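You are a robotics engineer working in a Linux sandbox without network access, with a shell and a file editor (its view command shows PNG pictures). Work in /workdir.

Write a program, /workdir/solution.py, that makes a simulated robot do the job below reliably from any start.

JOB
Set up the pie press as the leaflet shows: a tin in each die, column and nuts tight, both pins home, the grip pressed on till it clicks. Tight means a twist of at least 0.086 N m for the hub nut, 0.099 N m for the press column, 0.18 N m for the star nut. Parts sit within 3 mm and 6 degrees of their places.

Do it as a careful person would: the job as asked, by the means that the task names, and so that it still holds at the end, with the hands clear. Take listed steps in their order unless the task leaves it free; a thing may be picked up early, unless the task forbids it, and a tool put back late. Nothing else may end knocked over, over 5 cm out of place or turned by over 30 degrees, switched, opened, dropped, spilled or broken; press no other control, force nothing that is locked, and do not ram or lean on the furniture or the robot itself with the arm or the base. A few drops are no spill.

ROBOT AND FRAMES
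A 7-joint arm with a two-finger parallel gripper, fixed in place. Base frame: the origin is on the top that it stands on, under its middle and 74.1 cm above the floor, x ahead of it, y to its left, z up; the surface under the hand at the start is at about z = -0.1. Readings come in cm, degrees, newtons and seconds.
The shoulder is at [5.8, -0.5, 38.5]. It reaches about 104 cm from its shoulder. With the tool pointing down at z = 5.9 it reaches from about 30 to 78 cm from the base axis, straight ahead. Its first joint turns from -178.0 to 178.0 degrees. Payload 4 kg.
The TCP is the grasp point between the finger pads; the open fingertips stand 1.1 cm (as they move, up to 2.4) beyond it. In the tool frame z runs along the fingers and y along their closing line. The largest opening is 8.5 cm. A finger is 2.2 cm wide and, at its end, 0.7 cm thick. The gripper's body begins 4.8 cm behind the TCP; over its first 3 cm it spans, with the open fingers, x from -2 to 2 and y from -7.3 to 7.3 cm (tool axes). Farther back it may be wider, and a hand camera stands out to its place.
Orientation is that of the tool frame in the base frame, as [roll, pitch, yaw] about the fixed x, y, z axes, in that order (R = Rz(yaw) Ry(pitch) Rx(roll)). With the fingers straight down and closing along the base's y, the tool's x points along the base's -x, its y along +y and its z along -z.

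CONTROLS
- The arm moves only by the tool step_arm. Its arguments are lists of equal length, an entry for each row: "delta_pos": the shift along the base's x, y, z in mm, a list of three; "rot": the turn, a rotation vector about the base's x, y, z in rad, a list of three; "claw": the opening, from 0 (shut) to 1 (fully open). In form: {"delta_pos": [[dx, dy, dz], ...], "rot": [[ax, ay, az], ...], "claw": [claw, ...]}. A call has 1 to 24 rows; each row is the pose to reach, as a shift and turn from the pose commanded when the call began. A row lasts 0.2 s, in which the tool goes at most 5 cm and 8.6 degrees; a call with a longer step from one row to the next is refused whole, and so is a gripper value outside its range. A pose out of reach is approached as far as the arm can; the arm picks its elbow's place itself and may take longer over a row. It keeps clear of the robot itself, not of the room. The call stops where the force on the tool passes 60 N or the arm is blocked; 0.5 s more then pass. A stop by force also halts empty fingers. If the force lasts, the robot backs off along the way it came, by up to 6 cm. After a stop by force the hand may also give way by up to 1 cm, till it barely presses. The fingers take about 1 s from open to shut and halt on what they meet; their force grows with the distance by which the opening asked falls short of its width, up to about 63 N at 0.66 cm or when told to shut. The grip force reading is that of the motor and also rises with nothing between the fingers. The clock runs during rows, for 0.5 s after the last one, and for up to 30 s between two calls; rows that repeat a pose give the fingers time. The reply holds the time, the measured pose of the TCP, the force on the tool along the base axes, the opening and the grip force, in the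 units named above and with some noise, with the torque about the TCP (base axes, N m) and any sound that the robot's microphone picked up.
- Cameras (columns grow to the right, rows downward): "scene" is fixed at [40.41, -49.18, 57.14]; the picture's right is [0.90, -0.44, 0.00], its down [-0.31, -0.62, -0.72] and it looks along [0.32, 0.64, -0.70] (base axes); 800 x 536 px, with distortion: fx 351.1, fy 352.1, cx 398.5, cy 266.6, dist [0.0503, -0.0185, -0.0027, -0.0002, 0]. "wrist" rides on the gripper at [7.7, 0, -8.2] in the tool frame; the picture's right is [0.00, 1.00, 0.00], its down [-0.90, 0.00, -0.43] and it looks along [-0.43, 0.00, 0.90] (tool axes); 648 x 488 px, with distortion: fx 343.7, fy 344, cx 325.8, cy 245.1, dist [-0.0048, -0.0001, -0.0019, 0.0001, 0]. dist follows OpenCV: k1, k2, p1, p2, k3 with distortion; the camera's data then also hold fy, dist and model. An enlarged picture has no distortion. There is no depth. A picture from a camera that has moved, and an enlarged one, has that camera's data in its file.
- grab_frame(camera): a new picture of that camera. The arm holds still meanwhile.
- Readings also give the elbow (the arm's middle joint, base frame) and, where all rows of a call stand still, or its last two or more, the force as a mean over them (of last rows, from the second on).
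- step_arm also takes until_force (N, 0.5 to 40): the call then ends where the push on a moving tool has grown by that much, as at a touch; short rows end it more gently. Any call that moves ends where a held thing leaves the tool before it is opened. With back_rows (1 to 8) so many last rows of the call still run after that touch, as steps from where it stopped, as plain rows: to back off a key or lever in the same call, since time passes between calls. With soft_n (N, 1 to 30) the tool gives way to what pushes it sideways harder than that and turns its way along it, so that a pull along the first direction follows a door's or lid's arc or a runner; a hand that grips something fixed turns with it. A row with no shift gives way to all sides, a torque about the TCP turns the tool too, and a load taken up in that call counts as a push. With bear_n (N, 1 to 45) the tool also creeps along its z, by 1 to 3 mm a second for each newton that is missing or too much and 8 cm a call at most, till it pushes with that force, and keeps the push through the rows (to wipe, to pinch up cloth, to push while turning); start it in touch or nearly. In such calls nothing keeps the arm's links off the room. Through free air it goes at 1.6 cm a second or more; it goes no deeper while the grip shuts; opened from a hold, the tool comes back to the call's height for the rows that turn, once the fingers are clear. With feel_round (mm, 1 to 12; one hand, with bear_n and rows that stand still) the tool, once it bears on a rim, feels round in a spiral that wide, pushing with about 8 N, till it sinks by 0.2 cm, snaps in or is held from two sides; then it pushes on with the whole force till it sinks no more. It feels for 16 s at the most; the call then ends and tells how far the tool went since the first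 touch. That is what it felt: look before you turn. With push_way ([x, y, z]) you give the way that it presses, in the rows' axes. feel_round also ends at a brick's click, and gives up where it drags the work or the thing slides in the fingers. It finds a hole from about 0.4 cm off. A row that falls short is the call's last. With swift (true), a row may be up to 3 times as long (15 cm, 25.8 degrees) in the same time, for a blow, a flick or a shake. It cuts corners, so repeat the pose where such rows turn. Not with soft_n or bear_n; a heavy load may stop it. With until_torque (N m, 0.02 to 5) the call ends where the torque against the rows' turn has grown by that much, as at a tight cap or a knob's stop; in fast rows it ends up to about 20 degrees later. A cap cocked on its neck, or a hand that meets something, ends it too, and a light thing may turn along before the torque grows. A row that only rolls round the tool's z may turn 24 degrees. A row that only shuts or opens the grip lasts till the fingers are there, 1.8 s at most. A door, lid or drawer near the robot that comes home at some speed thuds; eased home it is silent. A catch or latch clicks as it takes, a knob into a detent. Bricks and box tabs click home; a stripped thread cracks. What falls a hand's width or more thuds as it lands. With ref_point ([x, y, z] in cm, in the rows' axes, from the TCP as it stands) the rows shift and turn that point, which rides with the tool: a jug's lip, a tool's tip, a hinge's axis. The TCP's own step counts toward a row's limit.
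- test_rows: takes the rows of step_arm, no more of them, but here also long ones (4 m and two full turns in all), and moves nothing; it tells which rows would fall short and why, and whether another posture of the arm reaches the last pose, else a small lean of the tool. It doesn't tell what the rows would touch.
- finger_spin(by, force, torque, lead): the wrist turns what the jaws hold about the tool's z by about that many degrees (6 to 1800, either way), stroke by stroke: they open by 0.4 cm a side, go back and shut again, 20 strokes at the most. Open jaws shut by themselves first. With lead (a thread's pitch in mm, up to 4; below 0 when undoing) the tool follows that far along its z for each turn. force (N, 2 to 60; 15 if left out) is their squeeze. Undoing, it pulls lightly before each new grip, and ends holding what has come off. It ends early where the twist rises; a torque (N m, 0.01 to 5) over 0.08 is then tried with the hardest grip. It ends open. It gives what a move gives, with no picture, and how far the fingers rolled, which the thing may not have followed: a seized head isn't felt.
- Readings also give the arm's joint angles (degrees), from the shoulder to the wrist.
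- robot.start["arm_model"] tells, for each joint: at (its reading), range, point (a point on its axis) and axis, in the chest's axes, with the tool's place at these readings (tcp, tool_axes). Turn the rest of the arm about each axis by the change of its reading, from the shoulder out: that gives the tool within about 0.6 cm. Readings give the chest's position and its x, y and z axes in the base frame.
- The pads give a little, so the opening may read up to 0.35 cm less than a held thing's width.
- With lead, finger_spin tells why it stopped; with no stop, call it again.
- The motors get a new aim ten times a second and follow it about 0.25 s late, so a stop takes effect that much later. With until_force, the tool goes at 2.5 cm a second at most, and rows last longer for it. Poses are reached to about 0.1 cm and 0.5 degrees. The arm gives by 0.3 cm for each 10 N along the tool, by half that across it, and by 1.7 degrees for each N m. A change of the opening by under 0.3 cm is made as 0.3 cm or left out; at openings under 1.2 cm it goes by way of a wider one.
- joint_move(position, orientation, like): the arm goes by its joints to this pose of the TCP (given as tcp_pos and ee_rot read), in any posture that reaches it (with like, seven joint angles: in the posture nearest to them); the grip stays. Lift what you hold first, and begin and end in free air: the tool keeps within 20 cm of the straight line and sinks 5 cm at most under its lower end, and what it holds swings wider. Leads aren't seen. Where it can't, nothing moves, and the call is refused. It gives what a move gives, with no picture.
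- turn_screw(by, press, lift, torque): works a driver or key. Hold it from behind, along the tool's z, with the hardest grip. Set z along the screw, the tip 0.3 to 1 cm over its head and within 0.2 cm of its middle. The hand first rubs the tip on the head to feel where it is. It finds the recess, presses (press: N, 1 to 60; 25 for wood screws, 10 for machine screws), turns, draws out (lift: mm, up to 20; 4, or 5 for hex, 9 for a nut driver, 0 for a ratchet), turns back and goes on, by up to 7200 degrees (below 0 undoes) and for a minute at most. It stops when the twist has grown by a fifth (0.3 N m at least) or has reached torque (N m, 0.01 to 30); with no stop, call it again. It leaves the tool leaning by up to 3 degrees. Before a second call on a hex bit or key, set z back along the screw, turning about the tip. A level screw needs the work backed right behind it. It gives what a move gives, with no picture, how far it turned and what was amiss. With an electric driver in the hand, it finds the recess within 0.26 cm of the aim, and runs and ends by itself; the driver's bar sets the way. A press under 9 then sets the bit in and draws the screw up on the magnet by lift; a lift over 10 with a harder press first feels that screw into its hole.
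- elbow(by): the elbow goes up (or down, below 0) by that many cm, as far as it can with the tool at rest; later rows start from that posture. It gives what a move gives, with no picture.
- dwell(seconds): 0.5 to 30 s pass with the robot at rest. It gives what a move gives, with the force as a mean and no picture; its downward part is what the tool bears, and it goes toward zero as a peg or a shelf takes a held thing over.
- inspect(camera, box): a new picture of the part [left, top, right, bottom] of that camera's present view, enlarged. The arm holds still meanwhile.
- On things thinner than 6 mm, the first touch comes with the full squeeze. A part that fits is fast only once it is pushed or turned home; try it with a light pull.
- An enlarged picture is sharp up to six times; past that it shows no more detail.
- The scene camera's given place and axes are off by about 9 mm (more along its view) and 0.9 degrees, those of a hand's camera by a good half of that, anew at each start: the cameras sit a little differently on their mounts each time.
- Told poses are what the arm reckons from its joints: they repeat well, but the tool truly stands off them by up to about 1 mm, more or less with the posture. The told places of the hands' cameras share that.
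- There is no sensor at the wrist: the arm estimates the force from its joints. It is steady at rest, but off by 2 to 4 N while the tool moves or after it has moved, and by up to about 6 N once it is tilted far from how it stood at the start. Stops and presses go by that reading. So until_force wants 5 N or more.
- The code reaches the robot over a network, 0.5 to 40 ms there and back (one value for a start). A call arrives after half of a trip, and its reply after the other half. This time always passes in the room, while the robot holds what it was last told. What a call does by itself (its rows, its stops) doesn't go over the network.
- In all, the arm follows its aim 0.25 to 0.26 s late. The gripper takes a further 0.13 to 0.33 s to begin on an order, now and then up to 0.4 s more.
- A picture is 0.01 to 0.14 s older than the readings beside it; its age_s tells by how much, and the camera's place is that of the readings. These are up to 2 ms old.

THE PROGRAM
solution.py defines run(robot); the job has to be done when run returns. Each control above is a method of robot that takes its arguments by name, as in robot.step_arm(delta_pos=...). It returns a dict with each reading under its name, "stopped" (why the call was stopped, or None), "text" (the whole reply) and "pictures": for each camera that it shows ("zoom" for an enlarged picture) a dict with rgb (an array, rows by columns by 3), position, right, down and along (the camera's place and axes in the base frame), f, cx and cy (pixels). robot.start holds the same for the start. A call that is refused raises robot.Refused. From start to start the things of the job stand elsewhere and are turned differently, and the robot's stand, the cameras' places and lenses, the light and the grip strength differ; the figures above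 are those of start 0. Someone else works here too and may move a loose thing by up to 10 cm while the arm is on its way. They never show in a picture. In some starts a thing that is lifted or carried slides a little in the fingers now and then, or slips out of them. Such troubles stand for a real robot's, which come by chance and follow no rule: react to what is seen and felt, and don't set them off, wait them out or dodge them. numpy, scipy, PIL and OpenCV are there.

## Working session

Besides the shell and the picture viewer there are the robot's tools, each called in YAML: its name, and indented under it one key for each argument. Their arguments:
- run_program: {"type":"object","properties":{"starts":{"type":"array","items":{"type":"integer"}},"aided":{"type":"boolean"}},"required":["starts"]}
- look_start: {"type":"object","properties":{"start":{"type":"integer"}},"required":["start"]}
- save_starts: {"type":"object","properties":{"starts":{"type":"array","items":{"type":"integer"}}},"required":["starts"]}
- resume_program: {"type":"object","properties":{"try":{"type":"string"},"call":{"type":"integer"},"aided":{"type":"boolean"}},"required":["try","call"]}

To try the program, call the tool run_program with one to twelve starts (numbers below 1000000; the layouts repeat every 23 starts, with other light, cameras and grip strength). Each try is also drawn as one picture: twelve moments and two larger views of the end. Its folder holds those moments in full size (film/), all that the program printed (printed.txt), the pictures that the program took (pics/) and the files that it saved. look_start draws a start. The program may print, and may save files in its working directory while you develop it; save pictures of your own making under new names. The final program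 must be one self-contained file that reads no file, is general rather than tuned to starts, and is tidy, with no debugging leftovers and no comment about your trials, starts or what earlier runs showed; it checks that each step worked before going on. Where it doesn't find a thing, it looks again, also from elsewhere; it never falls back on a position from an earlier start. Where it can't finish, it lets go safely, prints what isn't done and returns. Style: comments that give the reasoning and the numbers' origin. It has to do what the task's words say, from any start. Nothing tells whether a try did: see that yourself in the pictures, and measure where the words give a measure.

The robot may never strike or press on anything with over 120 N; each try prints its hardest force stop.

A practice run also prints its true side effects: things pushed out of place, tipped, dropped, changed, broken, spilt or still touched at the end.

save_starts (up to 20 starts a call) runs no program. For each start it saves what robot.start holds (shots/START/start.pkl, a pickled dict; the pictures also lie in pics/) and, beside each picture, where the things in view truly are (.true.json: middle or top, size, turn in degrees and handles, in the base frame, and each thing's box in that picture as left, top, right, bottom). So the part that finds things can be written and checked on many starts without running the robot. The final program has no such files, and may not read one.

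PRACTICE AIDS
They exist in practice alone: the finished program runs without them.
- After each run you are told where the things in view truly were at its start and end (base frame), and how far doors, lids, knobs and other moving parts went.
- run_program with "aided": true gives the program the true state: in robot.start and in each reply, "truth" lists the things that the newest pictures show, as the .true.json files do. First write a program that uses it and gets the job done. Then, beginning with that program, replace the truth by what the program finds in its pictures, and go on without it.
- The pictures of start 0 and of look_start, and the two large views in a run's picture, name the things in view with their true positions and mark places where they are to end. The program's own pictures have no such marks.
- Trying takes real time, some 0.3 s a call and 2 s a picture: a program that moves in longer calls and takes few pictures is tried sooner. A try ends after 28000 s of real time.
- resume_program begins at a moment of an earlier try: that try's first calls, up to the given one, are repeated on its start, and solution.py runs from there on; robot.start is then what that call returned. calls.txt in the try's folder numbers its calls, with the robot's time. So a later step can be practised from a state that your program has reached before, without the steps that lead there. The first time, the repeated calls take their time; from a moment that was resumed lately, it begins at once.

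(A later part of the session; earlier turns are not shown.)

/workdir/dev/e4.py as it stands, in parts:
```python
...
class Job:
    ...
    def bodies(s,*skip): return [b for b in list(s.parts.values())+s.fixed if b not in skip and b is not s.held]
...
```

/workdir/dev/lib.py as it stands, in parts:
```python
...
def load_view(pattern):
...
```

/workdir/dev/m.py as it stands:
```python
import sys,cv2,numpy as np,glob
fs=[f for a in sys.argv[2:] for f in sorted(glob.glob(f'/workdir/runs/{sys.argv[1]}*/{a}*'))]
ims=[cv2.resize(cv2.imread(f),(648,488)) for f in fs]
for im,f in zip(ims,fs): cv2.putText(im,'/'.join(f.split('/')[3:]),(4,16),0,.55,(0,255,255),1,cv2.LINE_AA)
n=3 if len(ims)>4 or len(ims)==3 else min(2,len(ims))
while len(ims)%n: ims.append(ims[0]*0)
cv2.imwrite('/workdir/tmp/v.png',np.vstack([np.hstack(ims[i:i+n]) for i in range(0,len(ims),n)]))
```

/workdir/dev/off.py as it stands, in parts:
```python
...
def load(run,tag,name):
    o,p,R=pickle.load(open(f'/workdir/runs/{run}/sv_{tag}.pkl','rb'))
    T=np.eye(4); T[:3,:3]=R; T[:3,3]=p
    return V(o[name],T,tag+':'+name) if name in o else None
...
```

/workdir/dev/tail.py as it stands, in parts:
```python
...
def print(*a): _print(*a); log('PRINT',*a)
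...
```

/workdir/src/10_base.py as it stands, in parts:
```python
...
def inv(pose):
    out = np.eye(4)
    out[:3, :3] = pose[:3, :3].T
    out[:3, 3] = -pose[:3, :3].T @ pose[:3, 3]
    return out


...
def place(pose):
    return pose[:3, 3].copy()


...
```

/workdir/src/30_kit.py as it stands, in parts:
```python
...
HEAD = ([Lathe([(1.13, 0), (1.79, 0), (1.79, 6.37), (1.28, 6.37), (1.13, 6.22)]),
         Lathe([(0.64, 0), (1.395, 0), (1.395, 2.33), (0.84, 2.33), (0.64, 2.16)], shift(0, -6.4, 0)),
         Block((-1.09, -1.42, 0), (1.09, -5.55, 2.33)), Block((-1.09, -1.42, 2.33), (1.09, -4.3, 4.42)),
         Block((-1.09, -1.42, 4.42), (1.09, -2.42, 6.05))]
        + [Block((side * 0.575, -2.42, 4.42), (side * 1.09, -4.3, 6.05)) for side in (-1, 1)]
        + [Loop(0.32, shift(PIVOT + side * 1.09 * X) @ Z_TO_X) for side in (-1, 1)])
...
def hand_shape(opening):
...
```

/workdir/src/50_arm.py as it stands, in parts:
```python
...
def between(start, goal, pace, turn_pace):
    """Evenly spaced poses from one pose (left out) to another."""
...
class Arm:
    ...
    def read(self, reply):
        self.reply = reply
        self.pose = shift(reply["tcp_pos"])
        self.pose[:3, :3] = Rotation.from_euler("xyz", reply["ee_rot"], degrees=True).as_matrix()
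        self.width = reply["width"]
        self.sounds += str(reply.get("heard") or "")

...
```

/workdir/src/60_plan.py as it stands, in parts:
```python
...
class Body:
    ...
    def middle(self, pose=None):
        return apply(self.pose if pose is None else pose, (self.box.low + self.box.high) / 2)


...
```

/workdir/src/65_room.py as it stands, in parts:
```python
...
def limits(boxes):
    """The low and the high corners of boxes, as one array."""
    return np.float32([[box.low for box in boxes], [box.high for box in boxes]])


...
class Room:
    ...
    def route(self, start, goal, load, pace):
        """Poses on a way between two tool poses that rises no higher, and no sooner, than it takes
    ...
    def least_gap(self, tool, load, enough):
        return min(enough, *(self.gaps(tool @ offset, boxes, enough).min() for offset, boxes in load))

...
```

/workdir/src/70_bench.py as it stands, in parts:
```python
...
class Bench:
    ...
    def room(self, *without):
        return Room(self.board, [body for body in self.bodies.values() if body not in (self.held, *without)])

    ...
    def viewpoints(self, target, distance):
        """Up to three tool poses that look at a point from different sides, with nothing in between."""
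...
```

```bash
cd /workdir && L(){ sed 's/  */ /g' runs/026_start$1/log.txt | awk "/$2/{f=1} f" | head -$3 | cut -c1-220; }; L 119 'state pivotpin' 22; sed -n '490,503p' runs/026_start119/calls.txt; echo; L 123 'state pivotpin' 24; sed -n '538,556p' runs/026_start123/calls.txt; echo; L 113 'push 12' 14
```

```text
=== state pivotpin call 473 t 1253.5 real 2096
 s112 lever [0.7, 0.76] [-0.02 0.01 0. 0.05 0.03 -1.16] T[-0.05 -0. 0.01] tilt 91 yaw 136.0
take grip hold 0 lean 0 twist 28 cost 0.1 load 0.67 call 476
 s113 grip [0.76, 0.8] [ 0.11 -0.03 0. -0. 0. 0.08] 
 gripped 2.31 36.6 [-0.8, -1.6, 1.4] [ 36 54 26 106 -46 30 69]
 h114 grip [0.77, 0.77] [ 0.02 0. 0. -0. 0.05 0.08] 
 h115 grip [0.73, 0.74] [-0. 0.02 -0.04 0. -0.17 -0.02] 
 offer116 [-0.06 0.01 -0.01] [ 18 59 36 61 -33 68 63]
 push [-0.02 -0. 0.04] dF [-0.02 -0.8 0.99] 2.31 37.0 call 489
 h117 grip [0.74, 0.74] [ 0.02 -0. 0. -0. 0.09 0.12] 
 !call 491 step_arm {'heard': 'snap'} [17.2, 55.6, 37.5, 71.9, -34.4, 63.5, 69.5] [39.51, 9.7, 62.01]
 push 12 [0.01 0.07 0.22] dF [-0.22 1.6 4.1 ] 2.31 36.3 call 491
 s118 grip [0.79, 0.79] [ 0.04 0. -0.01 -0.78 0.75 -0.06] 
 s119 tin 2 [0.84, 0.81] [ 0.03 0.12 -0. 0. 0. 1.32] T[ 0.01 0.06 -0.05] tilt 0 yaw 83.0
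 !call 499 step_arm {'stopped': 'stopped in row 2: the held thing left the tool; the commanded pose is now the measured one'} [15.2, 57.1, 33.5, 68.0, -30.6, 63.6, 82.2] [40.51, 8.71, 61.0]
PRINT Setback at the grip: the hand did not arrive (stopped in row 2: the held thing left the tool; the commanded pose is now the measured one).
LET GO call 499
 !call 500 step_arm {'stopped': 'stopped in row 9: the held thing left the tool; the commanded pose is now the measured one', 'heard': 'pop, thud'} [23.1, 32.4, 32.6, 76.3, -17.2, 75.7, 94.5] [27.2, 8.41, 73.8]
 !call 503 joint_move {} [26.6, 28.6, 34.2, 79.3, -16.1, 76.9, 97.9] [24.58, 8.58, 75.21]
 !moved 504 pie tin [ 4.77 -0.22 3.51] 34 60.0
 plate 0.92 [-0.03 -0. 0.05] 
=== state c505 call 505 t 1302.0 real 2194
490 1279.1 s inspect
491 1282.0 s step_arm
492 1283.5 s step_arm
493 1285.4 s step_arm
494 1285.5 s inspect
495 1289.0 s step_arm
496 1289.0 s inspect
497 1292.9 s step_arm
498 1294.4 s step_arm
499 1295.8 s step_arm
500 1298.0 s step_arm
501 1299.3 s step_arm
502 1300.1 s step_arm
503 1300.9 s joint_move

=== state pivotpin call 522 t 1360.4 real 2212
 s121 lever [0.73, 0.75] [ 0.04 -0.04 -0.03 0. -0. -0.79] T[ 0.09 -0.1 0.13] tilt 91 yaw 135.0
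take grip hold 0 lean 0 twist 29 cost 0.1 load 0.64 call 525
 s122 grip [0.76, 0.79] [-0.01 0.01 0. 0. 0. 0.12] 
 gripped 2.3 56.5 [1.0, -0.4, -0.7] [ 34 52 24 112 -49 25 73]
 h123 grip [0.82, 0.81] [-0. -0.05 -0. 0. 0.09 0.06] 
 h124 grip [0.71, 0.72] [-0.02 0.03 -0.02 -0. -0.08 -0.01] 
 offer125 [ 0.01 -0. 0.01] [ 18 56 37 69 -34 64 66]
 push [-0.05 -0.01 0. ] dF [-0.14 2.4 -0.42] 2.3 68.0 call 538
 h126 grip [0.74, 0.75] [-0.02 -0.01 0.02 -0. 0.21 -0.05] 
 !call 540 step_arm {'heard': 'snap'} [17.6, 53.3, 38.7, 78.7, -34.6, 60.2, 72.0] [38.62, 9.59, 63.31]
 push 12 [-0.01 -0.02 0.17] dF [ 0.28 -2.4 2.83] 2.3 68.5 call 540
 s127 grip [0.79, 0.8] [ 0. -0.01 0.01 -0.27 0.27 -0.02] 
 s128 tin 2 [0.81, 0.56] [-0.01 0.04 0. 0. 0. 3.04] T[ 0.05 -0.11 0.06] tilt 0 yaw 80.0
 s129 tin 3 [0.83, 0.81] [ 0.05 0.09 0. 0. 0. -0.03] T[ 0.11 -0.21 0.16] tilt 1 yaw 110.0
 !call 550 step_arm {'stopped': 'stopped in row 5: the held thing left the tool; the commanded pose is now the measured one'} [20.8, 48.1, 41.3, 81.5, -33.6, 62.8, 67.5] [35.81, 10.61, 66.3]
 s130 tin 4 [0.87, 0.86] [-0.06 -0.06 0. 0. 0. 0. ] T[ 0.11 -0.13 0.06] tilt 1 yaw 79.0
 !call 555 joint_move {} [27.4, 28.9, 35.6, 79.3, -16.8, 77.1, 98.4] [24.68, 8.91, 75.1]
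 plate 0.95 [ 0.01 -0.02 0.03] 
=== state c557 call 557 t 1414.7 real 2299
PRINT The pie press is set up.
END real 2299
538 1385.4 s step_arm
539 1385.5 s inspect
540 1388.4 s step_arm
541 1389.9 s step_arm
542 1391.8 s step_arm
543 1391.8 s inspect
544 1395.2 s step_arm
545 1395.2 s inspect
546 1399.2 s step_arm
547 1400.5 s step_arm
548 1401.9 s step_arm
549 1401.9 s inspect
550 1404.5 s step_arm
551 1407.2 s step_arm
552 1407.2 s inspect
553 1412.2 s step_arm
554 1412.9 s step_arm
555 1413.6 s joint_move
556 1413.7 s inspect

 push 12 [0.01 0.03 0.13] dF [0.8 1.4 2.24] 2.31 69.7 call 500
 s119 grip [0.82, 0.82] [ 0.02 -0.02 0.03 -0.26 0.23 -0.21] 
 s120 tin 2 [0.88, 0.84] [ 0.01 -0.08 0. 0. 0. 0.03] T[-0.08 0.03 -0.11] tilt 0 yaw 85.0
PRINT Setback at the grip: the hand did not arrive (None).
LET GO call 508
 !call 512 joint_move {} [26.6, 28.6, 34.0, 79.3, -15.9, 76.8, 97.6] [24.6, 8.59, 75.3]
 !moved 513 press punch [-0.6 5.35 6.55] 0 92.0
 !moved 513 press lever [-0.76 5.08 12.05] 93 130.0
 plate 0.89 [-0.02 0.01 0.01] 
=== state c514 call 514 t 1345.1 real 2099
 s121 tin 2 [0.83, 0.76] [0.12 0.08 0. 0. 0. 1.23] T[-0.05 0.01 -0.11] tilt 0 yaw 86.0
PRINT Setback at the tin 3: the hand did not arrive (None).
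LET GO call 519
 !call 523 joint_move {} [27.0, 28.9, 35.0, 79.1, -16.6, 77.3, 98.2] [24.73, 8.78, 75.1]
```

View /workdir/runs/026_start119/film.png

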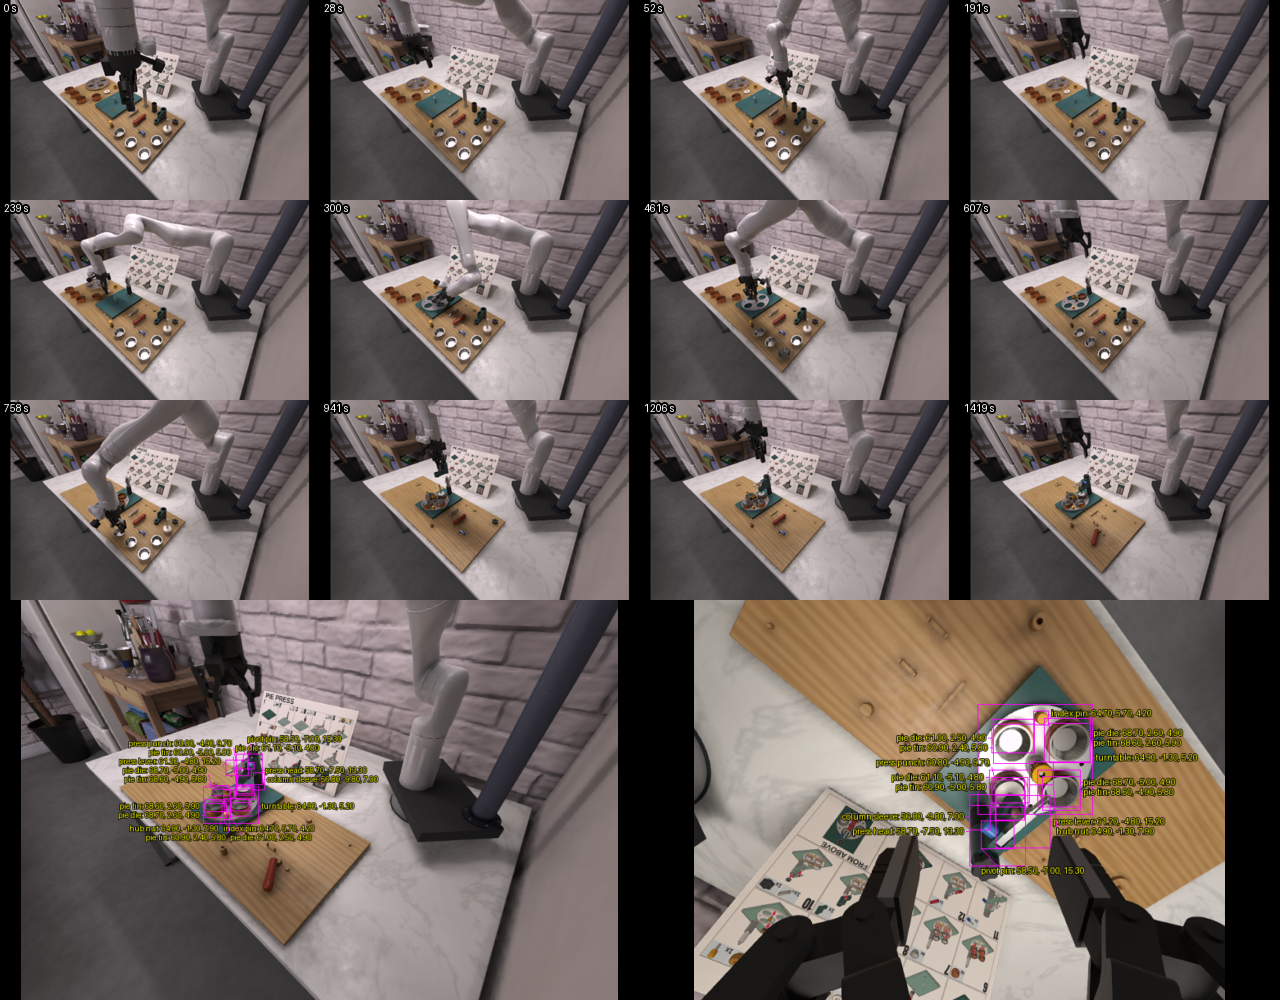

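```bash
cd /workdir && cat > tmp/a.py <<'EOF'
exec(open('/workdir/dev/lib.py').read())
for pat,nm in(('026_start119/v119*','tin 3'),('026_start113/v120*','tin 3'),('026_start123/v129*','tin 4')):
    v,P,j=load_view(pat); part=j.bodies[nm]; B=inv(j.board)
    vp=j.viewpoints(part.middle(),16+part.radius)[0]; room=j.room(); load=[(np.eye(4),limits(hand_shape(j.arm.width)))]
    print(j.arm.width,'from',place(B@j.arm.pose),(B@j.arm.pose)[:3,2],'to',place(B@vp),(B@vp)[:3,2])
    last=j.arm.pose
    for p in room.route(j.arm.pose,vp,load,3.4):
        print('  ',place(B@p),np.array([room.least_gap(q,load,3) for q in between(last,p,1,3)])); last=p
EOF
python3 tmp/a.py
```

```text
2.92 from [-7.48  2.49 13.05] [ 0.  0. -1.] to [-0.91 -2.3  13.03] [ 0.  0. -1.]
   [-7.48  2.49 14.54] [3 3]
   [-5.84  1.29 17.24] [3 3 3 3]
   [-4.2   0.09 17.77] [3.   2.96 2.84]
   [-2.55 -1.11 17.77] [2.66 2.55 2.5 ]
   [-0.91 -2.3  17.77] [2.49 2.49 2.53]
   [-0.91 -2.3  13.03] [ 1.6   0.68 -0.02 -0.36 -0.37]
2.96 from [-7.44  2.51 13.03] [-0.  0. -1.] to [-0.91 -2.28 13.04] [ 0.  0. -1.]
   [-7.44  2.51 14.54] [3 3]
   [-5.81  1.31 17.17] [3 3 3 3]
   [-4.18  0.11 17.8 ] [3.   2.97 2.85]
   [-2.55 -1.08 17.8 ] [2.66 2.55 2.47]
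   [-0.91 -2.28 17.8 ] [2.46 2.47 2.48]
   [-0.91 -2.28 13.04] [ 1.54  0.64 -0.12 -0.36 -0.4 ]
3.12 from [-0.94 -2.28 12.98] [ 0.    0.01 -1.  ] to [ 7.64  2.29 13.02] [ 0.  0. -1.]
   [-0.94 -2.28 17.6 ] [-0.3  -0.11  0.6   1.51  2.41]
   [ 0.02 -1.77 17.68] [2.51 2.63 2.57]
   [ 0.97 -1.27 17.77] [2.56 2.53 2.52]
   [ 1.92 -0.76 17.77] [2.5 2.5 2.5]
   [ 2.88 -0.25 17.77] [2.5  2.53 2.59]
   [ 3.83  0.26 17.58] [2.57 2.6  2.64]
   [ 4.78  0.77 17.31] [2.72 2.81 2.9 ]
   [ 5.73  1.27 16.43] [2.87 2.91 3.  ]
   [ 6.69  1.78 14.01] [2.91 2.95 3.  ]
   [ 7.64  2.29 13.02] [3 3 3]
   [ 7.64  2.29 13.02] [3]
```

```bash
cd /workdir && L(){ sed 's/  */ /g' runs/026_start$1/log.txt | awk "/$2/{f=1} f" | grep -v 'joint_move {}' | head -$3 | cut -c1-170; }; L 118 'take punch' 58; echo; L 116 'state pivotpin' 14
```

```text
take punch hold 0 lean 0 twist 26 cost 0.2 load 0.56 call 385
 s94 punch [0.86, 0.85] [ 0. 0.07 0. 0. 0. -0.01] T[-0.08 0.03 -0.04] tilt 0 yaw 131.0
 gripped 1.15 45.0 [0.1, -2.0, 0.8] [ 49 39 19 130 -47 16 72]
 h95 punch [0.8, 0.8] [-0.06 -0.01 -0.01 -0.12 0.26 0. ] T[-0.17 -0.05 0. ] tilt 0 yaw 131.0
 h96 punch [0.71, 0.71] [ 0.02 -0.01 0. -0. -0.04 0. ] T[-0.08 0.09 -0.06] tilt 0 yaw 91.0
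 offer [0. 0. 0.] [ 12 49 43 88 -38 58 63]
 push [ 0.03 -0.02 0.05] dF [ 0.88 -1.02 1.6 ] 1.15 44.9 call 398
 h97 punch [0.77, 0.76] [ 0.04 0.01 0.02 -0.02 -0.06 0. ] T[-0.09 0.04 -0. ] tilt 0 yaw 91.0
 s98 punch [0.82, 0.78] [ 0.02 0.01 0.03 0.32 -0.31 0. ] T[-0.1 0.15 0.02] tilt 0 yaw 91.0
 plate 0.96 [ 0.03 -0.03 0.01] 
=== state punch call 407 t 979.7 real 1407
 s99 punch [0.76, 0.93] [0.02 0.05 0. 0. 0. 0.08] WIDE [ 0.01 0.04 0.06 0.39 -0.44 -0.14] T[-0.13 0.16 -0.01] tilt 0 yaw 91.0
take head hold 0 lean 0 twist 21 cost 1.0 load 0.54 call 409
 s100 head [0.74, 0.74] [ 0.01 0.1 0. 0. 0. -0.01] T[-0.07 -0.01 -0.03] tilt 0 yaw 131.0
 gripped 2.21 52.6 [1.4, -1.5, 2.6] [ 24 44 5 133 -61 4 82]
 h101 head [0.68, 0.69] [ 0.01 -0.04 -0.02 0.13 -0.1 -0.26] T[-0.13 0.03 -0.04] tilt 0 yaw 132.0
 h102 head [0.71, 0.72] [ 0.01 0.04 -0.03 0.02 0.8 -0.13] T[-0.09 -0.01 0. ] tilt 0 yaw 132.0
 offer [0. 0. 0.] [ 9 40 42 88 -29 62 81]
 push [0.01 0. 0.37] STOP dF [-0.19 -0.37 2. ] 2.21 52.4 call 421
 h103 head [0.69, 0.69] [-0.02 -0.03 0.02 0.01 0.25 -0.04] T[-0.05 -0.02 -0.02] tilt 1 yaw 131.0
 s104 head [0.75, 0.77] [-0.02 0.01 0.01 -0.14 0.06 -0.03] T[-0.05 -0.01 0.02] tilt 1 yaw 131.0
 plate 0.97 [-0. 0.02 -0.02] 
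=== state head call 430 t 1020.6 real 1472
take lever hold 0 lean 0 twist 38 cost 2.5 load 0.66 call 430
 s105 lever [0.75, 0.8] [0.03 0.05 0. 0. 0. 0.25] T[-0.09 0.09 -0.04] tilt 90 yaw 131.0
 gripped 0.99 53.3 [-0.3, -0.4, -0.3] [ 20 54 24 109 -47 27 80]
 h106 lever [0.75, 0.76] [ 0.01 0.01 -0.01 0. 0.4 -0.07] T[-0.14 0.07 -0. ] tilt 90 yaw 131.0
 h107 lever [0.77, 0.78] [-0. -0.04 -0.01 -0.02 0.29 0.07] T[-0.06 0.1 -0.09] tilt 90 yaw 131.0
 offer [-0. 0. 0.] [ 10 44 39 88 -31 58 78]
 push [ 0.01 -0.04 -0.03] dF [-0.65 -0.9 -0.7 ] 0.99 53.8 call 442
 h108 lever [0.83, 0.84] [ 0.03 0. 0.01 -0. 0.12 0.01] T[-0.07 0.06 -0.09] tilt 91 yaw 131.0
 push [-0.02 -0.04 -0.04] dF [ 0.54 0.46 -1.3 ] 0.99 53.9 call 444
 s109 lever [0.84, 0.85] [ 0.07 -0.02 0. 0.04 -0.03 -0.14] T[-0.11 0.07 -0.03] tilt 91 yaw 131.0
 plate 0.97 [ 0.01 -0.01 0. ] 
=== state lever call 452 t 1050.9 real 1513
take star nut hold 0 lean 5 twist 37 cost 1.8 load 0.5 call 452
 s110 star nut [0.76, 0.77] [-0. 0.1 0. 0. 0. 0.02] 
 gripped 3.36 49.6 [1.2, -1.0, 0.6] [ 36 50 -1 138 -39 -6 73]
 h111 star nut [0.74, 0.74] [-0.01 -0.01 0.01 -0. -0.03 0.01] 
 h112 star nut [0.72, 0.73] [-0. -0. 0.01 0.01 -0. 0.01] 
 offer113 [0.03 0.04 0.06] [ 9 44 46 89 -30 64 54]
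 push [-0.02 0. 0.35] STOP dF [0.98 0.23 1.3 ] 3.36 49.4 call 466
 h114 star nut [0.72, 0.72] [-0. -0.01 -0. 0.01 0.01 0.01] 
take star nut hold 0 lean 0 twist 30 cost 0.0 load 0.71 call 469
 s115 star nut [0.72, 0.75] [-0.02 -0.01 0. 0. 0. 0.05] 
 !call 476 finger_spin {'fingers rolled': 960.0, 'strokes': 6} [15.6, 51.5, 60.3, 96.3, -49.9, 63.6, -169.0] [38.29, 8.11, 64.3]
 !call 477 finger_spin {'fingers rolled': 710.0, 'strokes': 5} [14.3, 49.8, 56.2, 96.7, -47.0, 60.0, -161.8] [37.7, 7.2, 65.31]
 !call 478 finger_spin {'stopped': 'the twist at the wrist rose to the torque asked for', 'fingers rolled': 476.0, 'strokes': 5} [0.2, 41.9, 29.9, 95.4, -25.5, 50.2, -73.
 s116 star nut [0.74, 0.75] [-0. 0.01 0.02 0.01 -0.01 -0.16] 
 plate 0.97 [ 0.01 0.02 -0.01] 
=== state starnut call 487 t 1285.4 real 2028
 s117 lever [0.7, 0.79] [ 0.1 0.01 0. 0. -0. -1.93] T[-0.05 0.15 -0.03] tilt 91 yaw 129.0
take pivot pin hold 0 lean 0 twist -76 cost 4.8 load 0.66 call 489
 s118 pivot pin [0.9, 0.93] [-0.03 -0.04 0. -0. 0. 2.35] T[-0.11 0.07 -0.04] tilt 90 yaw 42.0
 gripped 1.52 45.5 [0.8, 0.0, -0.8] [ 57 61 47 110 -69 43 -13]
 h119 pivot pin [0.91, 0.92] [-0.03 -0.01 0.02 -0. 0.02 -0.03] T[-0.11 0.01 -0.01] tilt 90 yaw 42.0
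 h120 pivot pin [0.9, 0.91] [ 0.02 -0.02 0.02 0. -0.05 -0.04] T[-0.04 0.07 0. ] tilt 90 yaw -135.0
 offer121 [-0.03 -0. -0.02] [ 34 60 63 91 -36 69 -13]

=== state pivotpin call 472 t 1251.0 real 2259
 s111 lever [0.59, 0.79] [ 0.15 -0.14 -0.05 0.08 -0.04 -2.09] WIDE [ 0.21 -0.19 0.23 -6.93 2.15 -0.33] T[ 0. -0.01 -0.38] tilt 91 yaw 141.0
take grip hold 0 lean 0 twist 30 cost 0.1 load 0.64 call 475
 s112 grip [0.8, 0.85] [ 0.07 0.01 0. -0. -0. 0.07] 
 gripped 2.31 79.7 [1.3, -0.5, 1.9] [ 37 52 22 113 -48 24 74]
 h113 grip [0.79, 0.8] [-0. -0.01 -0. 0. 0.21 0.07] 
 h114 grip [0.73, 0.73] [-0.01 -0.03 0.01 -0. 0.03 -0.13] 
 offer115 [-0.01 -0.03 0.21] [ 22 56 36 69 -32 64 67]
 push [0.1 0.05 0.84] STOP dF [0.05 0.2 2.5 ] 2.31 79.4 call 488
 h116 grip [0.74, 0.74] [-0.03 0.02 -0.03 -0. -0.05 -0. ] 
 push [-0.04 0.05 0.81] STOP dF [ 1.52 -1.2 3.89] 2.31 79.9 call 492
 h117 grip [0.76, 0.76] [0.04 0. 0.03 0. 0.23 0. ] 
 push [ 0. -0.04 0.84] STOP dF [-0.56 0.4 2.85] 2.31 79.8 call 496
 h118 grip [0.75, 0.75] [ 0.02 -0.03 -0.01 -0. -0.13 -0.02] 
```

```bash
cd /workdir && cat > tmp/a.py <<'EOF'
import glob,pickle,sys,numpy as np
for d in sorted(glob.glob('/workdir/runs/026*')):
    out=[];on=False;last=None
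    for f in sorted(glob.glob(d+'/v*.pkl')):
        on|='hturntable' in f
        if not on: continue
        st=pickle.load(open(f,'rb'))[2]; T={t['name']:t for t in st['truth']}; B=st['board']; y0=np.degrees(np.arctan2(B[1,0],B[0,0]))
        cur={}
        for n,k in(('turntable','T'),('press head','H'),('press lever','L')):
            if n in T and (n.split()[-1] in st['fixed']): cur[k]=round((T[n]['yaw']-y0+45)%90-45,1)
        last=last or {}
        ch={k:v for k,v in cur.items() if last.get(k)!=v}; last.update(cur)
        if ch: out.append(f.split('_')[-1][:-4]+':'+','.join(f'{k}{v:+.1f}' for k,v in ch.items()))
    print(d[-3:],' '.join(out[:24]))
print(T)
EOF
python3 tmp/a.py | cut -c1-600
```

```text
112 plate:T-0.1 slever:H-0.1 sstarnut:L-0.1 sstarnut:H+1.9 hpivotpin:H-0.1,L+0.9 spivotpin:L-0.1 stin3:T-1.1,H+2.9,L+3.9 stin4:L+2.9
113 shubnut:T+0.1 sindexpin:T-0.9 hdie1:T+0.1 slever:H+0.1 sstarnut:L+0.1 sstarnut:H+1.1 hpivotpin:H-0.9 stin2:T+1.1,H-4.9,L-7.9 stin2:T+0.1,H-2.9,L-3.9 stin3:T+1.1,H-3.9 stin4:H-2.9,L-2.9
114 shubnut:T-0.7 sdie4:T+0.3 hhead:T-0.7 slever:H+0.3 slever:H-0.7 sstarnut:L-0.7 sstarnut:H+0.3 hpivotpin:H-0.7 spivotpin:T+0.3,H-1.7 sgrip:H-0.7 stin3:H-2.7,L-3.7 stin4:H-1.7,L-2.7
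115 shubnut:T-0.4 slever:H-0.4 sstarnut:L-0.4 sstarnut:H+0.6 hpivotpin:H-1.4 stin3:T-1.4,H+2.6,L+3.6 stin4:H+1.6
116 shubnut:T-0.1 hindexpin:T-1.1 hdie2:T-0.1 slever:H-0.1 sstarnut:L-0.1 sstarnut:H+0.9 hpivotpin:H-0.1 spivotpin:H-2.1,L-1.1 hgrip:H-1.1 hgrip:L-2.1 hgrip:L-1.1 hgrip:T-1.1,H-0.1,L-0.1 hgrip:H+0.9,L+0.9 hgrip:L-0.1 stin3:T-0.1,H-3.1,L-3.1
117 shubnut:T-0.6 slever:H-0.6 sstarnut:L-0.6 hpivotpin:H-1.6 sgrip:H-0.6 stin3:T+0.4,H-3.6,L-3.6 stin4:T+1.4,H-2.6,L-2.6
118 shubnut:T-0.2 sindexpin:T-1.2 hdie1:T-0.2 slever:H-0.2 sstarnut:L-0.2 sstarnut:H-1.2,L-2.2 hpivotpin:T+0.8,H-3.2 hpivotpin:T+1.8,H-8.2,L-5.2 hpivotpin:H-4.2,L-2.2 hpivotpin:H-6.2,L-4.2 hpivotpin:H-7.2,L-5.2 hpivotpin:H-8.2,L-7.2 hpivotpin:H-9.2,L-10.2 hpivotpin:H-7.2,L-5.2 hpivotpin:H-6.2,L-6.2 hpivotpin:H-9.2,L-11.2 hpivotpin:L-12.2 hpivotpin:H-10.2 hpivotpin:L-11.2 hpivotpin:H-9.2,L-10.2 hpivotpin:H-8.2,L-6.2 hpivotpin:L-5.2 sgrip:H-5.2,L-4.2 hlever:H-6.2
119 shubnut:T+0.2 hindexpin:T-0.8 sdie3:T+0.2 slever:H+0.2 sstarnut:L+0.2 sstarnut:H+1.2 hpivotpin:H-0.8,L-0.8 spivotpin:T+1.2 stin2:T-0.8,H+4.2,L+1.2
120 shubnut:T+5.8 hindexpin:T+1.8 hindexpin:T-0.2 gdie1:T+0.8 hdie3:T-0.2 slever:H-0.2 sstarnut:L-0.2 sstarnut:H+0.8 hpivotpin:T+0.8,H-1.2 stin3:T+1.8,H-4.2,L-4.2 stin4:H-3.2
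121 shubnut:T-0.0 hindexpin:T-1.0 hdie2:T-0.0 slever:H-0.0 sstarnut:L-0.0 sstarnut:L-1.0 sstarnut:T-1.0 hpivotpin:T-0.0,H-1.0,L-0.0 stin3:H-3.0,L-3.0 stin4:T+1.0,H-2.0,L-2.0
122 shubnut:T-0.6 sdie3:T-1.6 hdie4:T-0.6 slever:H-0.6 sstarnut:L+0.4
123 shubnut:T-0.4 hdie2:T+0.6 hdie3:T-0.4 hdie4:T+0.6 slever:H-0.4 sstarnut:L-0.4 sstarnut:H+0.6,L-1.4 hpivotpin:H-1.4 hgrip:H-0.4 stin3:T+1.6,H-4.4,L-3.4 stin4:H-1.4,L-0.4
{'thrust washer': {'name': 'thrust washer', 'centre': [62.0, -3.0, 3.3], 'size': [4.0, 4.0, 0.3], 'yaw': 141.0, 'tilt': 0, 'foot_top_z': [3.1, 3.5]}, 'turntable': {'name': 'turntable', 'centre': [62.0, -3.0, 5.2], 'size': [17.0, 17.0, 3.5], 'yaw': 138.0, 'tilt': 1, 'foot_top_z': [3.3, 7.0]}, 'index pin': {'name': 'index pin', 'centre': [61.7, 4.0, 4.2], 'size': [1.6, 1.6, 4.2], 'yaw': 146.0, 'tilt': 1, 'foot_top_z': [2.1, 6.3]}, 'pie die': {'name': 'pie die', 'centre': [58.4, -7.0, 4.8], 'size': [5.9, 5.8, 2.7], 'yaw': 79.0, 'tilt': 1, 'foot_top_z': [3.4, 6.2]}, 'pie tin': {'name': 'pie tin', 
```

```bash
cd /workdir && L(){ sed 's/  */ /g' runs/026_start$1/log.txt | awk "/$2/{f=1} f" | grep -v 'joint_move {}' | head -$3 | cut -c1-170; }; L 118 'offer121' 40 | grep push | head -8; echo; for s in 112 113 114 115 116 117 119 120 121 123; do L $s 'take pivot pin' 9 | grep -E 'offer|push' | tr '\n' ' '; echo; done; python3 dev/m.py 026_start118 o109 o116 o117 o121 o122 o123
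```

```text
 push [0.08 0. 1.27] STOP dF [ 0.39 -1.84 2.73] 1.52 44.7 call 502
 push [ 0.01 -0.05 1.2 ] STOP dF [0.26 0.42 1.88] 1.52 44.7 call 506
 push [-0.01 -0.02 1.25] STOP dF [-0.34 0.83 3.64] 1.52 45.2 call 510
 push [-0.02 -0.07 1.25] STOP dF [-2.32 -3.13 2.44] 1.52 44.4 call 514
 push [ 0.1 -0.09 1.24] STOP dF [ 1.62 -3.42 0.6 ] 1.52 45.4 call 518
 push [0.08 0.04 2.13] STOP dF [ 1.83 -0.82 1.07] 1.56 45.3 call 522
 push [0.07 0.05 2.1 ] STOP dF [ 0.65 -1.4 1.7 ] 1.56 44.8 call 526
 push [0.01 0.01 1.18] STOP dF [ 0.87 -1.12 0.41] 1.52 45.0 call 530

 offer115 [0.08 0.04 0.03] [ 38 59 61 91 -35 68 -14]  push [-0.05 -0. 0.05] dF [-0.86 0.27 1.27] 1.52 66.4 call 468 
 offer110 [ 0.05 -0.04 -0. ] [ 37 60 60 86 -35 71 -15]  push [-0.02 0.03 0.06] dF [-3.15 -2.82 -0.41] 1.52 63.6 call 472 
 offer116 [ 0. -0.03 -0.01] [ 37 60 63 93 -36 68 -11]  push [ 0.02 -0.02 0.08] dF [0.87 0.07 2.05] 1.52 50.1 call 497 
 offer108 [ 0.06 -0.01 -0. ] [ 29 60 62 88 -35 70 -12]  push [-0.03 0.06 0.03] dF [ 0.54 -1.15 1.21] 1.52 63.1 call 458 
 offer108 [0.08 0.01 0. ] [ 42 58 60 91 -34 67 -14]  push [-0.02 -0.02 0.09] dF [-2.3 1.87 2.54] 1.5 58.7 call 462 
 offer107 [ 0.04 -0.03 0.03] [ 39 60 60 87 -34 70 -15]  push [-0. 0.03 0.06] dF [-0.22 1.45 2.82] 1.51 47.1 call 452 
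 offer109 [ 0.09 0.1 -0.04] [ 37 61 61 84 -34 72 -17]  push [-0.04 0.03 0.09] dF [-0.31 1.45 0.62] 1.56 38.6 call 463 
 offer123 [ 0.06 -0.03 0.03] [ 43 61 62 87 -36 71 -18]  push [-0.08 -0.04 0.06] dF [-4.01 1.85 3.73] 1.56 71.1 call 521 
 offer119 [-0.04 0.01 0. ] [ 40 60 62 89 -36 69 -12]  push [ 0.03 -0.01 0.08] dF [0.63 1.44 0.66] 1.51 44.7 call 508 
 offer118 [0.05 0.03 0.04] [ 38 60 63 91 -36 69 -12]  push [-0.03 -0.07 0.04] dF [-1.56 2.13 1.37] 1.52 61.6 call 512 
```

View /workdir/tmp/v.png

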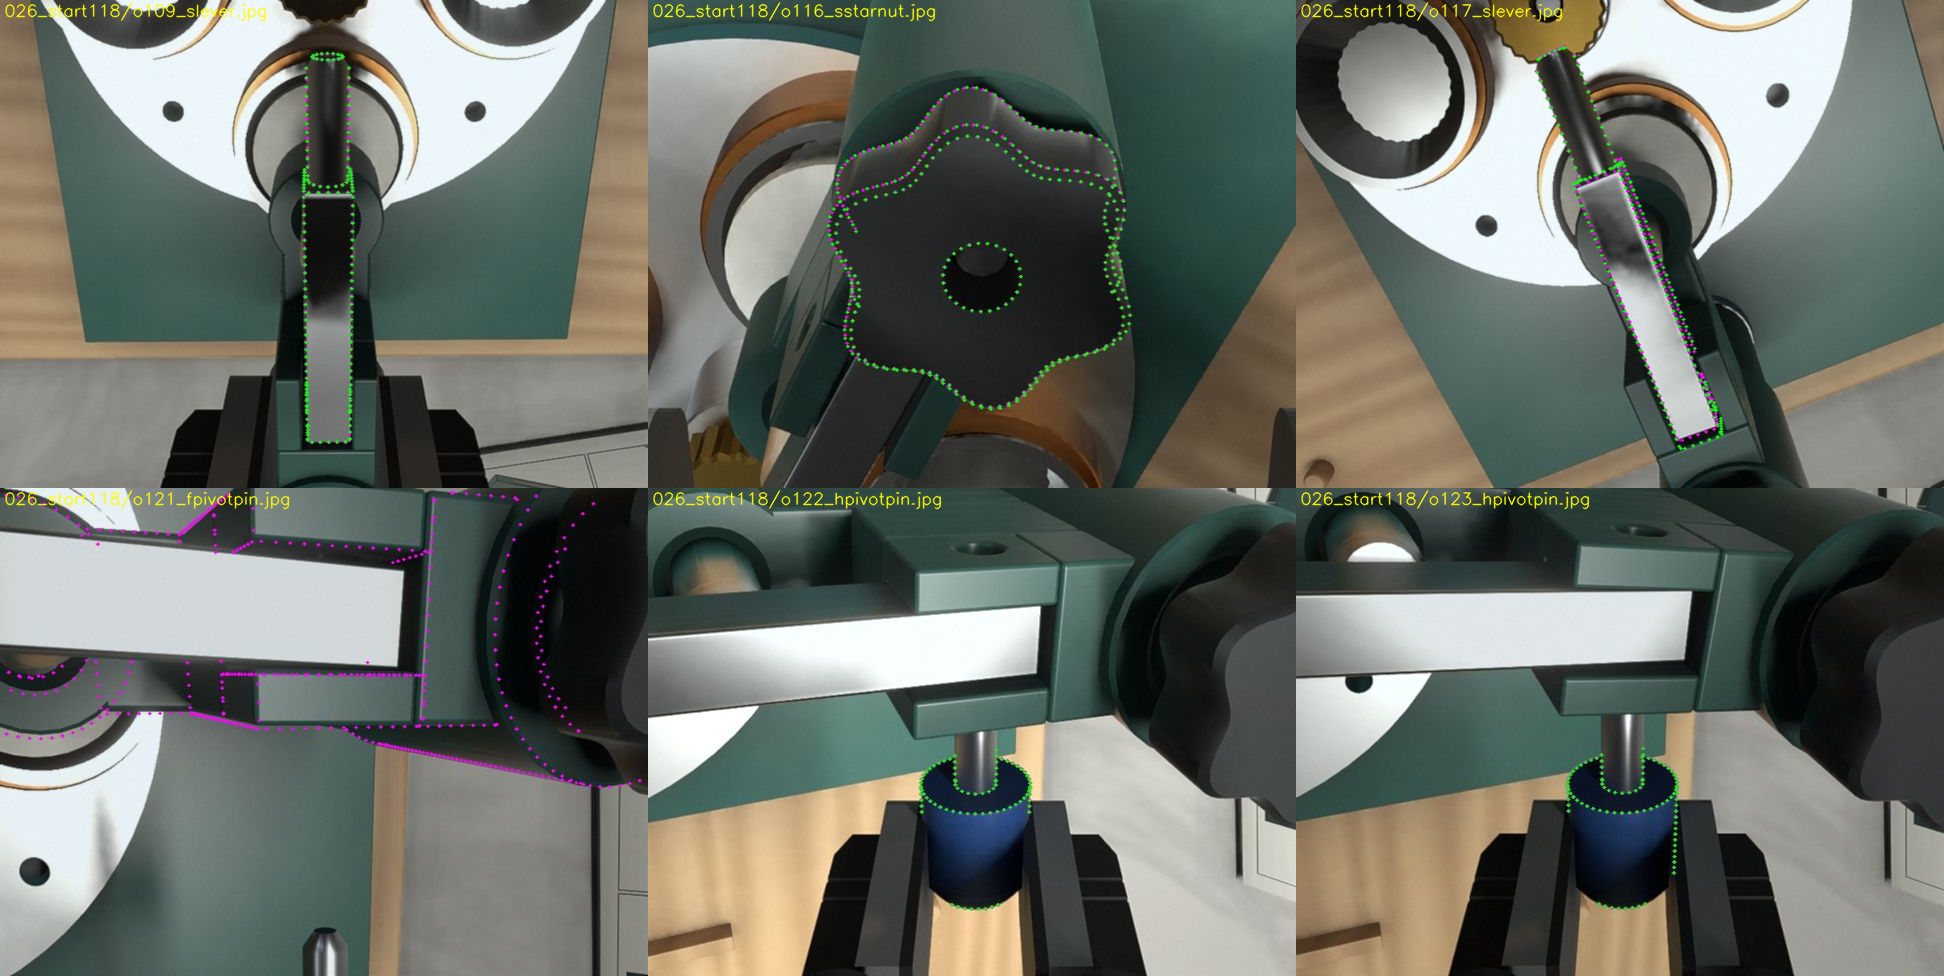

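```bash
cd /workdir
sed 's/  */ /g; s/\[ /[/g' tmp/p3_1.txt | sed "s/the .* can't be taken as it lies//" | awk '{print}' | cut -c1-170 | grep -E 'FAIL|\|.*\||Err|Trace' | head -70; grep -c ^ok tmp/p3_1.txt;  python3 dev/m.py 026 o081_htin4 o107_hstarnut o111_slever; ls runs/026*/o081_htin4* runs/026*/o107_hstarnut* runs/026*/o111_slever*
```

```text
FAIL  column up [1. 0. -0.05] [6.1 18.51 -1.86] ax [-1. -0.05 -0.05] 17 s 
FAIL  column up [1. 0. -0.05] [8.09 20.74 -1.86] ax [0.93 0.37 -0.05] 23 s 
FAIL  column up [1. 0. -0.05] [4.74 21.27 -1.86] ax [0.91 -0.41 -0.05] 27 s 
FAIL  column up [1. 0. -0.05] [6.92 19.05 -1.86] ax [-0.98 -0.21 -0.05] 22 s 
FAIL  sleeve up [1. 0. 0.] [-8.19 18.47 -1.65] ax [-0.99 -0.17 0. ] 20 s 
FAIL  washer up [0. 0. 1.] [-4.76 -2.93 0.13] ax [0. -0. 1.] 3 s 
FAIL  washer up [0. 0. 1.] [-3.81 5.61 0.13] ax [-0. 0. 1.] 4 s 
FAIL  washer up [0. 0. 1.] [-3.93 -3.06 0.13] ax [0. 0. 1.] 3 s 
FAIL  washer up [0. 0. 1.] [-7.34 1.95 0.13] ax [0. -0. 1.] 15 s die 1:h0 l0>0 t36 c1
FAIL  index pin up [1. 0. 0.] [12.12 -4.14 -0.95] ax [-0.57 0.82 0. ] 19 s lever:h0 l0>0 t39 c4
FAIL  die 1 up [-0. -0. -1.] [-4.62 -3.48 2.65] ax [-0. 0. -1.] 22 s 
FAIL  die 1 up [-0. -0. -1.] [-12.81 -5.17 -0.41] ax [-0. -0. -1.] 87 s die 2:h0 l20>20 t3 c4
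FAIL  die 1 up [-0. -0. -1.] [3.47 3.42 2.65] ax [-0. 0. -1.] 27 s 
FAIL  die 1 up [-0. -0. -1.] [-20.74 -0.14 -0.41] ax [0. 0. -1.] 167 s die 2:h0 l20>20 t3 c5 | die 2:h0 l10>10 t31 c2 | die 2:h0 l10>10 t31 c2 | die 2:h0 l10>10 t31 c2 | 
FAIL  die 3 up [-0. -0. -1.] [-26.55 -7. -0.41] ax [-0. 0. -1.] 22 s 
FAIL  die 3 up [-0. -0. -1.] [-25.32 -14.38 -0.41] ax [-0. 0. -1.] 22 s 
FAIL  die 3 up [-0. -0. -1.] [-29.32 -6.03 -0.41] ax [0. -0. -1.] 178 s die 4:h0 l55>36 t-0 c15 | die 4:h0 l22>20 t-88 c5 | die 4:h0 l20>20 t50 c4 | die 4:h0 l20>20 t50 c
FAIL  die 3 up [-0. -0. -1.] [-10.2 -13.38 -0.41] ax [-0. 0. -1.] 39 s 
FAIL  head up [1. 0.06 0. ] [4.98 21.24 -1.64] ax [-0.66 -0.75 0. ] 7 s 
FAIL  head up [-1. 0.06 0. ] [17.33 7.01 -0.14] ax [0.24 -0.97 -0. ] 19 s lever:h0 l0>0 t39 c2 | grip:h0 l0>2 t30 c2
FAIL  head up [-1. 0.06 0. ] [21.47 22.26 -1.64] ax [0.99 0.11 -0. ] 6 s 
FAIL  head up [-1. 0.06 0. ] [18.1 21.78 -1.64] ax [-1. -0.02 -0. ] 4 s 
ok head up [0. 0.73 -0.68] [21.07 7.2 1.17] ax [-0.72 0.14 -0.68] 10 s h1 l32>32 t-66 c11 | h3 l58>75 t101 c27 | h0 l0>0 t-75 c2
FAIL  head up [0. 0.73 -0.68] [1.6 21.74 -0.33] ax [0.51 -0.52 -0.68] 5 s 
ok head up [0. 0.13 -0.99] [31.97 6.58 1.26] ax [0.08 -0.1 -0.99] 8 s h1 l8>32 t57 c8 | h3 l58>75 t101 c27 | h0 l0>0 t-75 c2
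FAIL  head up [0. 0.13 -0.99] [11.68 20.85 -0.24] ax [0.13 -0.02 -0.99] 5 s 
ok head up [0. 0.13 -0.99] [31.22 10.2 1.26] ax [0.05 0.12 -0.99] 9 s h1 l7>47 t2 c11 | h3 l58>75 t101 c27 | h0 l0>0 t-75 c2
FAIL  head up [0. 0.13 -0.99] [8.86 24.31 -0.24] ax [0.06 -0.11 -0.99] 6 s 
ok lever up [1. 0. 0.] [17.58 10.08 -1.27] ax [0.97 -0.22 0. ] 6 s h3 l0>0 t32 c14 | h3 l15>75 t104 c21 | h1 l60>30 t19 c12
FAIL  lever up [1. 0. 0.] [5.6 19.11 -2.77] ax [-0.39 0.92 0. ] 5 s 
FAIL  lever up [-1. -0. -0.] [6.03 9.03 0.48] ax [0.94 0.34 0. ] 4 s 
ok lever up [-1. -0. -0.] [15.21 7.1 -1.27] ax [0.53 -0.85 0. ] 6 s h3 l15>75 t-14 c22 | h1 l0>0 t18 c5 | h1 l60>30 t-74 c12
ok lever up [-1. -0. -0.] [12.57 9.33 -1.27] ax [-0.96 -0.27 0. ] 5 s h3 l15>75 t-115 c22 | h1 l0>0 t18 c5 | h1 l60>30 t-74 c12
ok lever up [-1. -0. -0.] [17.17 2.84 -1.27] ax [0.99 -0.12 0. ] 6 s h3 l15>75 t31 c22 | h1 l0>0 t18 c5 | h1 l60>30 t-74 c12
FAIL  lever up [-0. -1. -0.] [1.11 18.54 0.9 ] ax [-0.97 0.25 0. ] 4 s 
FAIL  star nut up [-0. -0. -1.] [28.51 10.68 -0.86] ax [-0. 0. -1.] 10 s grip:h0 l0>2 t30 c2
FAIL  star nut up [-0. -0. -1.] [18.77 3.98 -0.86] ax [0. -0. -1.] 6 s grip:h0 l0>2 t30 c2
FAIL  star nut up [-0. -0. -1.] [5.14 18.69 -2.36] ax [-0. 0. -1.] 3 s 
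FAIL  star nut up [-0. -0. -1.] [16.27 18.76 -2.36] ax [0. -0. -1.] 4 s 
120
runs/026_start112/o107_hstarnut.jpg
runs/026_start114/o081_htin4.jpg
runs/026_start114/o107_hstarnut.jpg
runs/026_start115/o081_htin4.jpg
runs/026_start116/o081_htin4.jpg
runs/026_start116/o111_slever.jpg
runs/026_start117/o081_htin4.jpg
runs/026_start119/o081_htin4.jpg
runs/026_start121/o107_hstarnut.jpg
```

```bash
cd /workdir && cat > dev/m.py <<'EOF'
# m.py RUN o001 o002 ... ; an argument with a slash is RUN/pattern
import sys,cv2,numpy as np,glob
fs=[f for a in sys.argv[2:] for f in sorted(glob.glob(f'/workdir/runs/{sys.argv[1]}*{a}*' if '/' in a else f'/workdir/runs/{sys.argv[1]}*/{a}*'))]
ims=[cv2.resize(cv2.imread(f),(540,406),interpolation=cv2.INTER_AREA) for f in fs]
for im,f in zip(ims,fs): cv2.putText(im,'/'.join(f.split('/')[3:]),(4,16),0,.55,(0,255,255),1,cv2.LINE_AA)
n=3 if len(ims)>4 or len(ims)==3 else min(2,len(ims))
while len(ims)%n: ims.append(ims[0]*0)
cv2.imwrite('/workdir/tmp/v.png',np.vstack([np.hstack(ims[i:i+n]) for i in range(0,len(ims),n)]))
EOF
python3 dev/m.py 026 114/o080 114/o081 121/o106 121/o107 116/o111 116/o134; sed 's/  */ /g' runs/026_start114/log.txt | grep -B7 -A1 'h81 tin' | cut -c1-150; sed 's/  */ /g' runs/026_start121/log.txt | grep -B6 -A3 'h107 star' | cut -c1-150
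```

```text
 !call 329 joint_move {} [26.2, 28.6, 33.4, 79.2, -15.6, 76.8, 97.2] [24.6, 8.5, 75.3]
 plate 0.98 [-0.02 0.03 0.02] 
=== state tin3 call 331 t 843.6 real 1229
take tin 4 hold 0 lean 0 twist 25 cost 1.3 load 0.63 call 331
 s79 tin 4 [0.86, 0.91] [0.14 0.09 0. 0. 0. 1.44] T[ 0.03 -0.05 -0.04] tilt 0 yaw 134.0
 gripped 4.93 23.6 [-0.4, -2.0, 0.7] [ 51 51 16 115 -42 19 66]
 h80 tin 4 [0.85, 0.85] [-0. -0.04 -0.01 0.03 -0.48 0. ] T[-0.02 -0.09 -0.02] tilt 0 yaw 134.0
 h81 tin 4 [0.3, 0.31] [ 0. -0.01 0. -0.01 -0.01 -0. ] NONE [ 0.02 0.09 -0.36 1.41 -0.15 0.01] T[ 0.06 -0.1 0.28] tilt 9 yaw 76.0
PRINT Setback at the tin 4: the tin 4 does not show in the fingers.
 plate 0.88 [-0.01 -0. 0. ] 
=== state lever call 436 t 1034.0 real 1559
take star nut hold 0 lean 5 twist 42 cost 1.9 load 0.5 call 436
 s105 star nut [0.77, 0.77] [ 0.01 0.13 0. 0. 0. -0.06] 
 gripped 3.35 56.6 [2.0, 1.3, 1.4] [ 42 50 0 138 -36 -5 74]
 h106 star nut [0.76, 0.76] [-0.03 0.01 -0.01 -0. -0.06 -0.01] 
 h107 star nut [0.36, 0.39] [-0.04 -0. -0.01 -0.01 -0.05 0. ] NONE [ 0.36 0. -0.46 -0.45 3.73 0.67] 
PRINT Setback at the star nut: the star nut does not show in the fingers.
LET GO call 448
 !call 456 joint_move {} [27.9, 28.9, 36.2, 79.5, -16.9, 76.9, 98.8] [24.59, 9.09, 75.1]
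```

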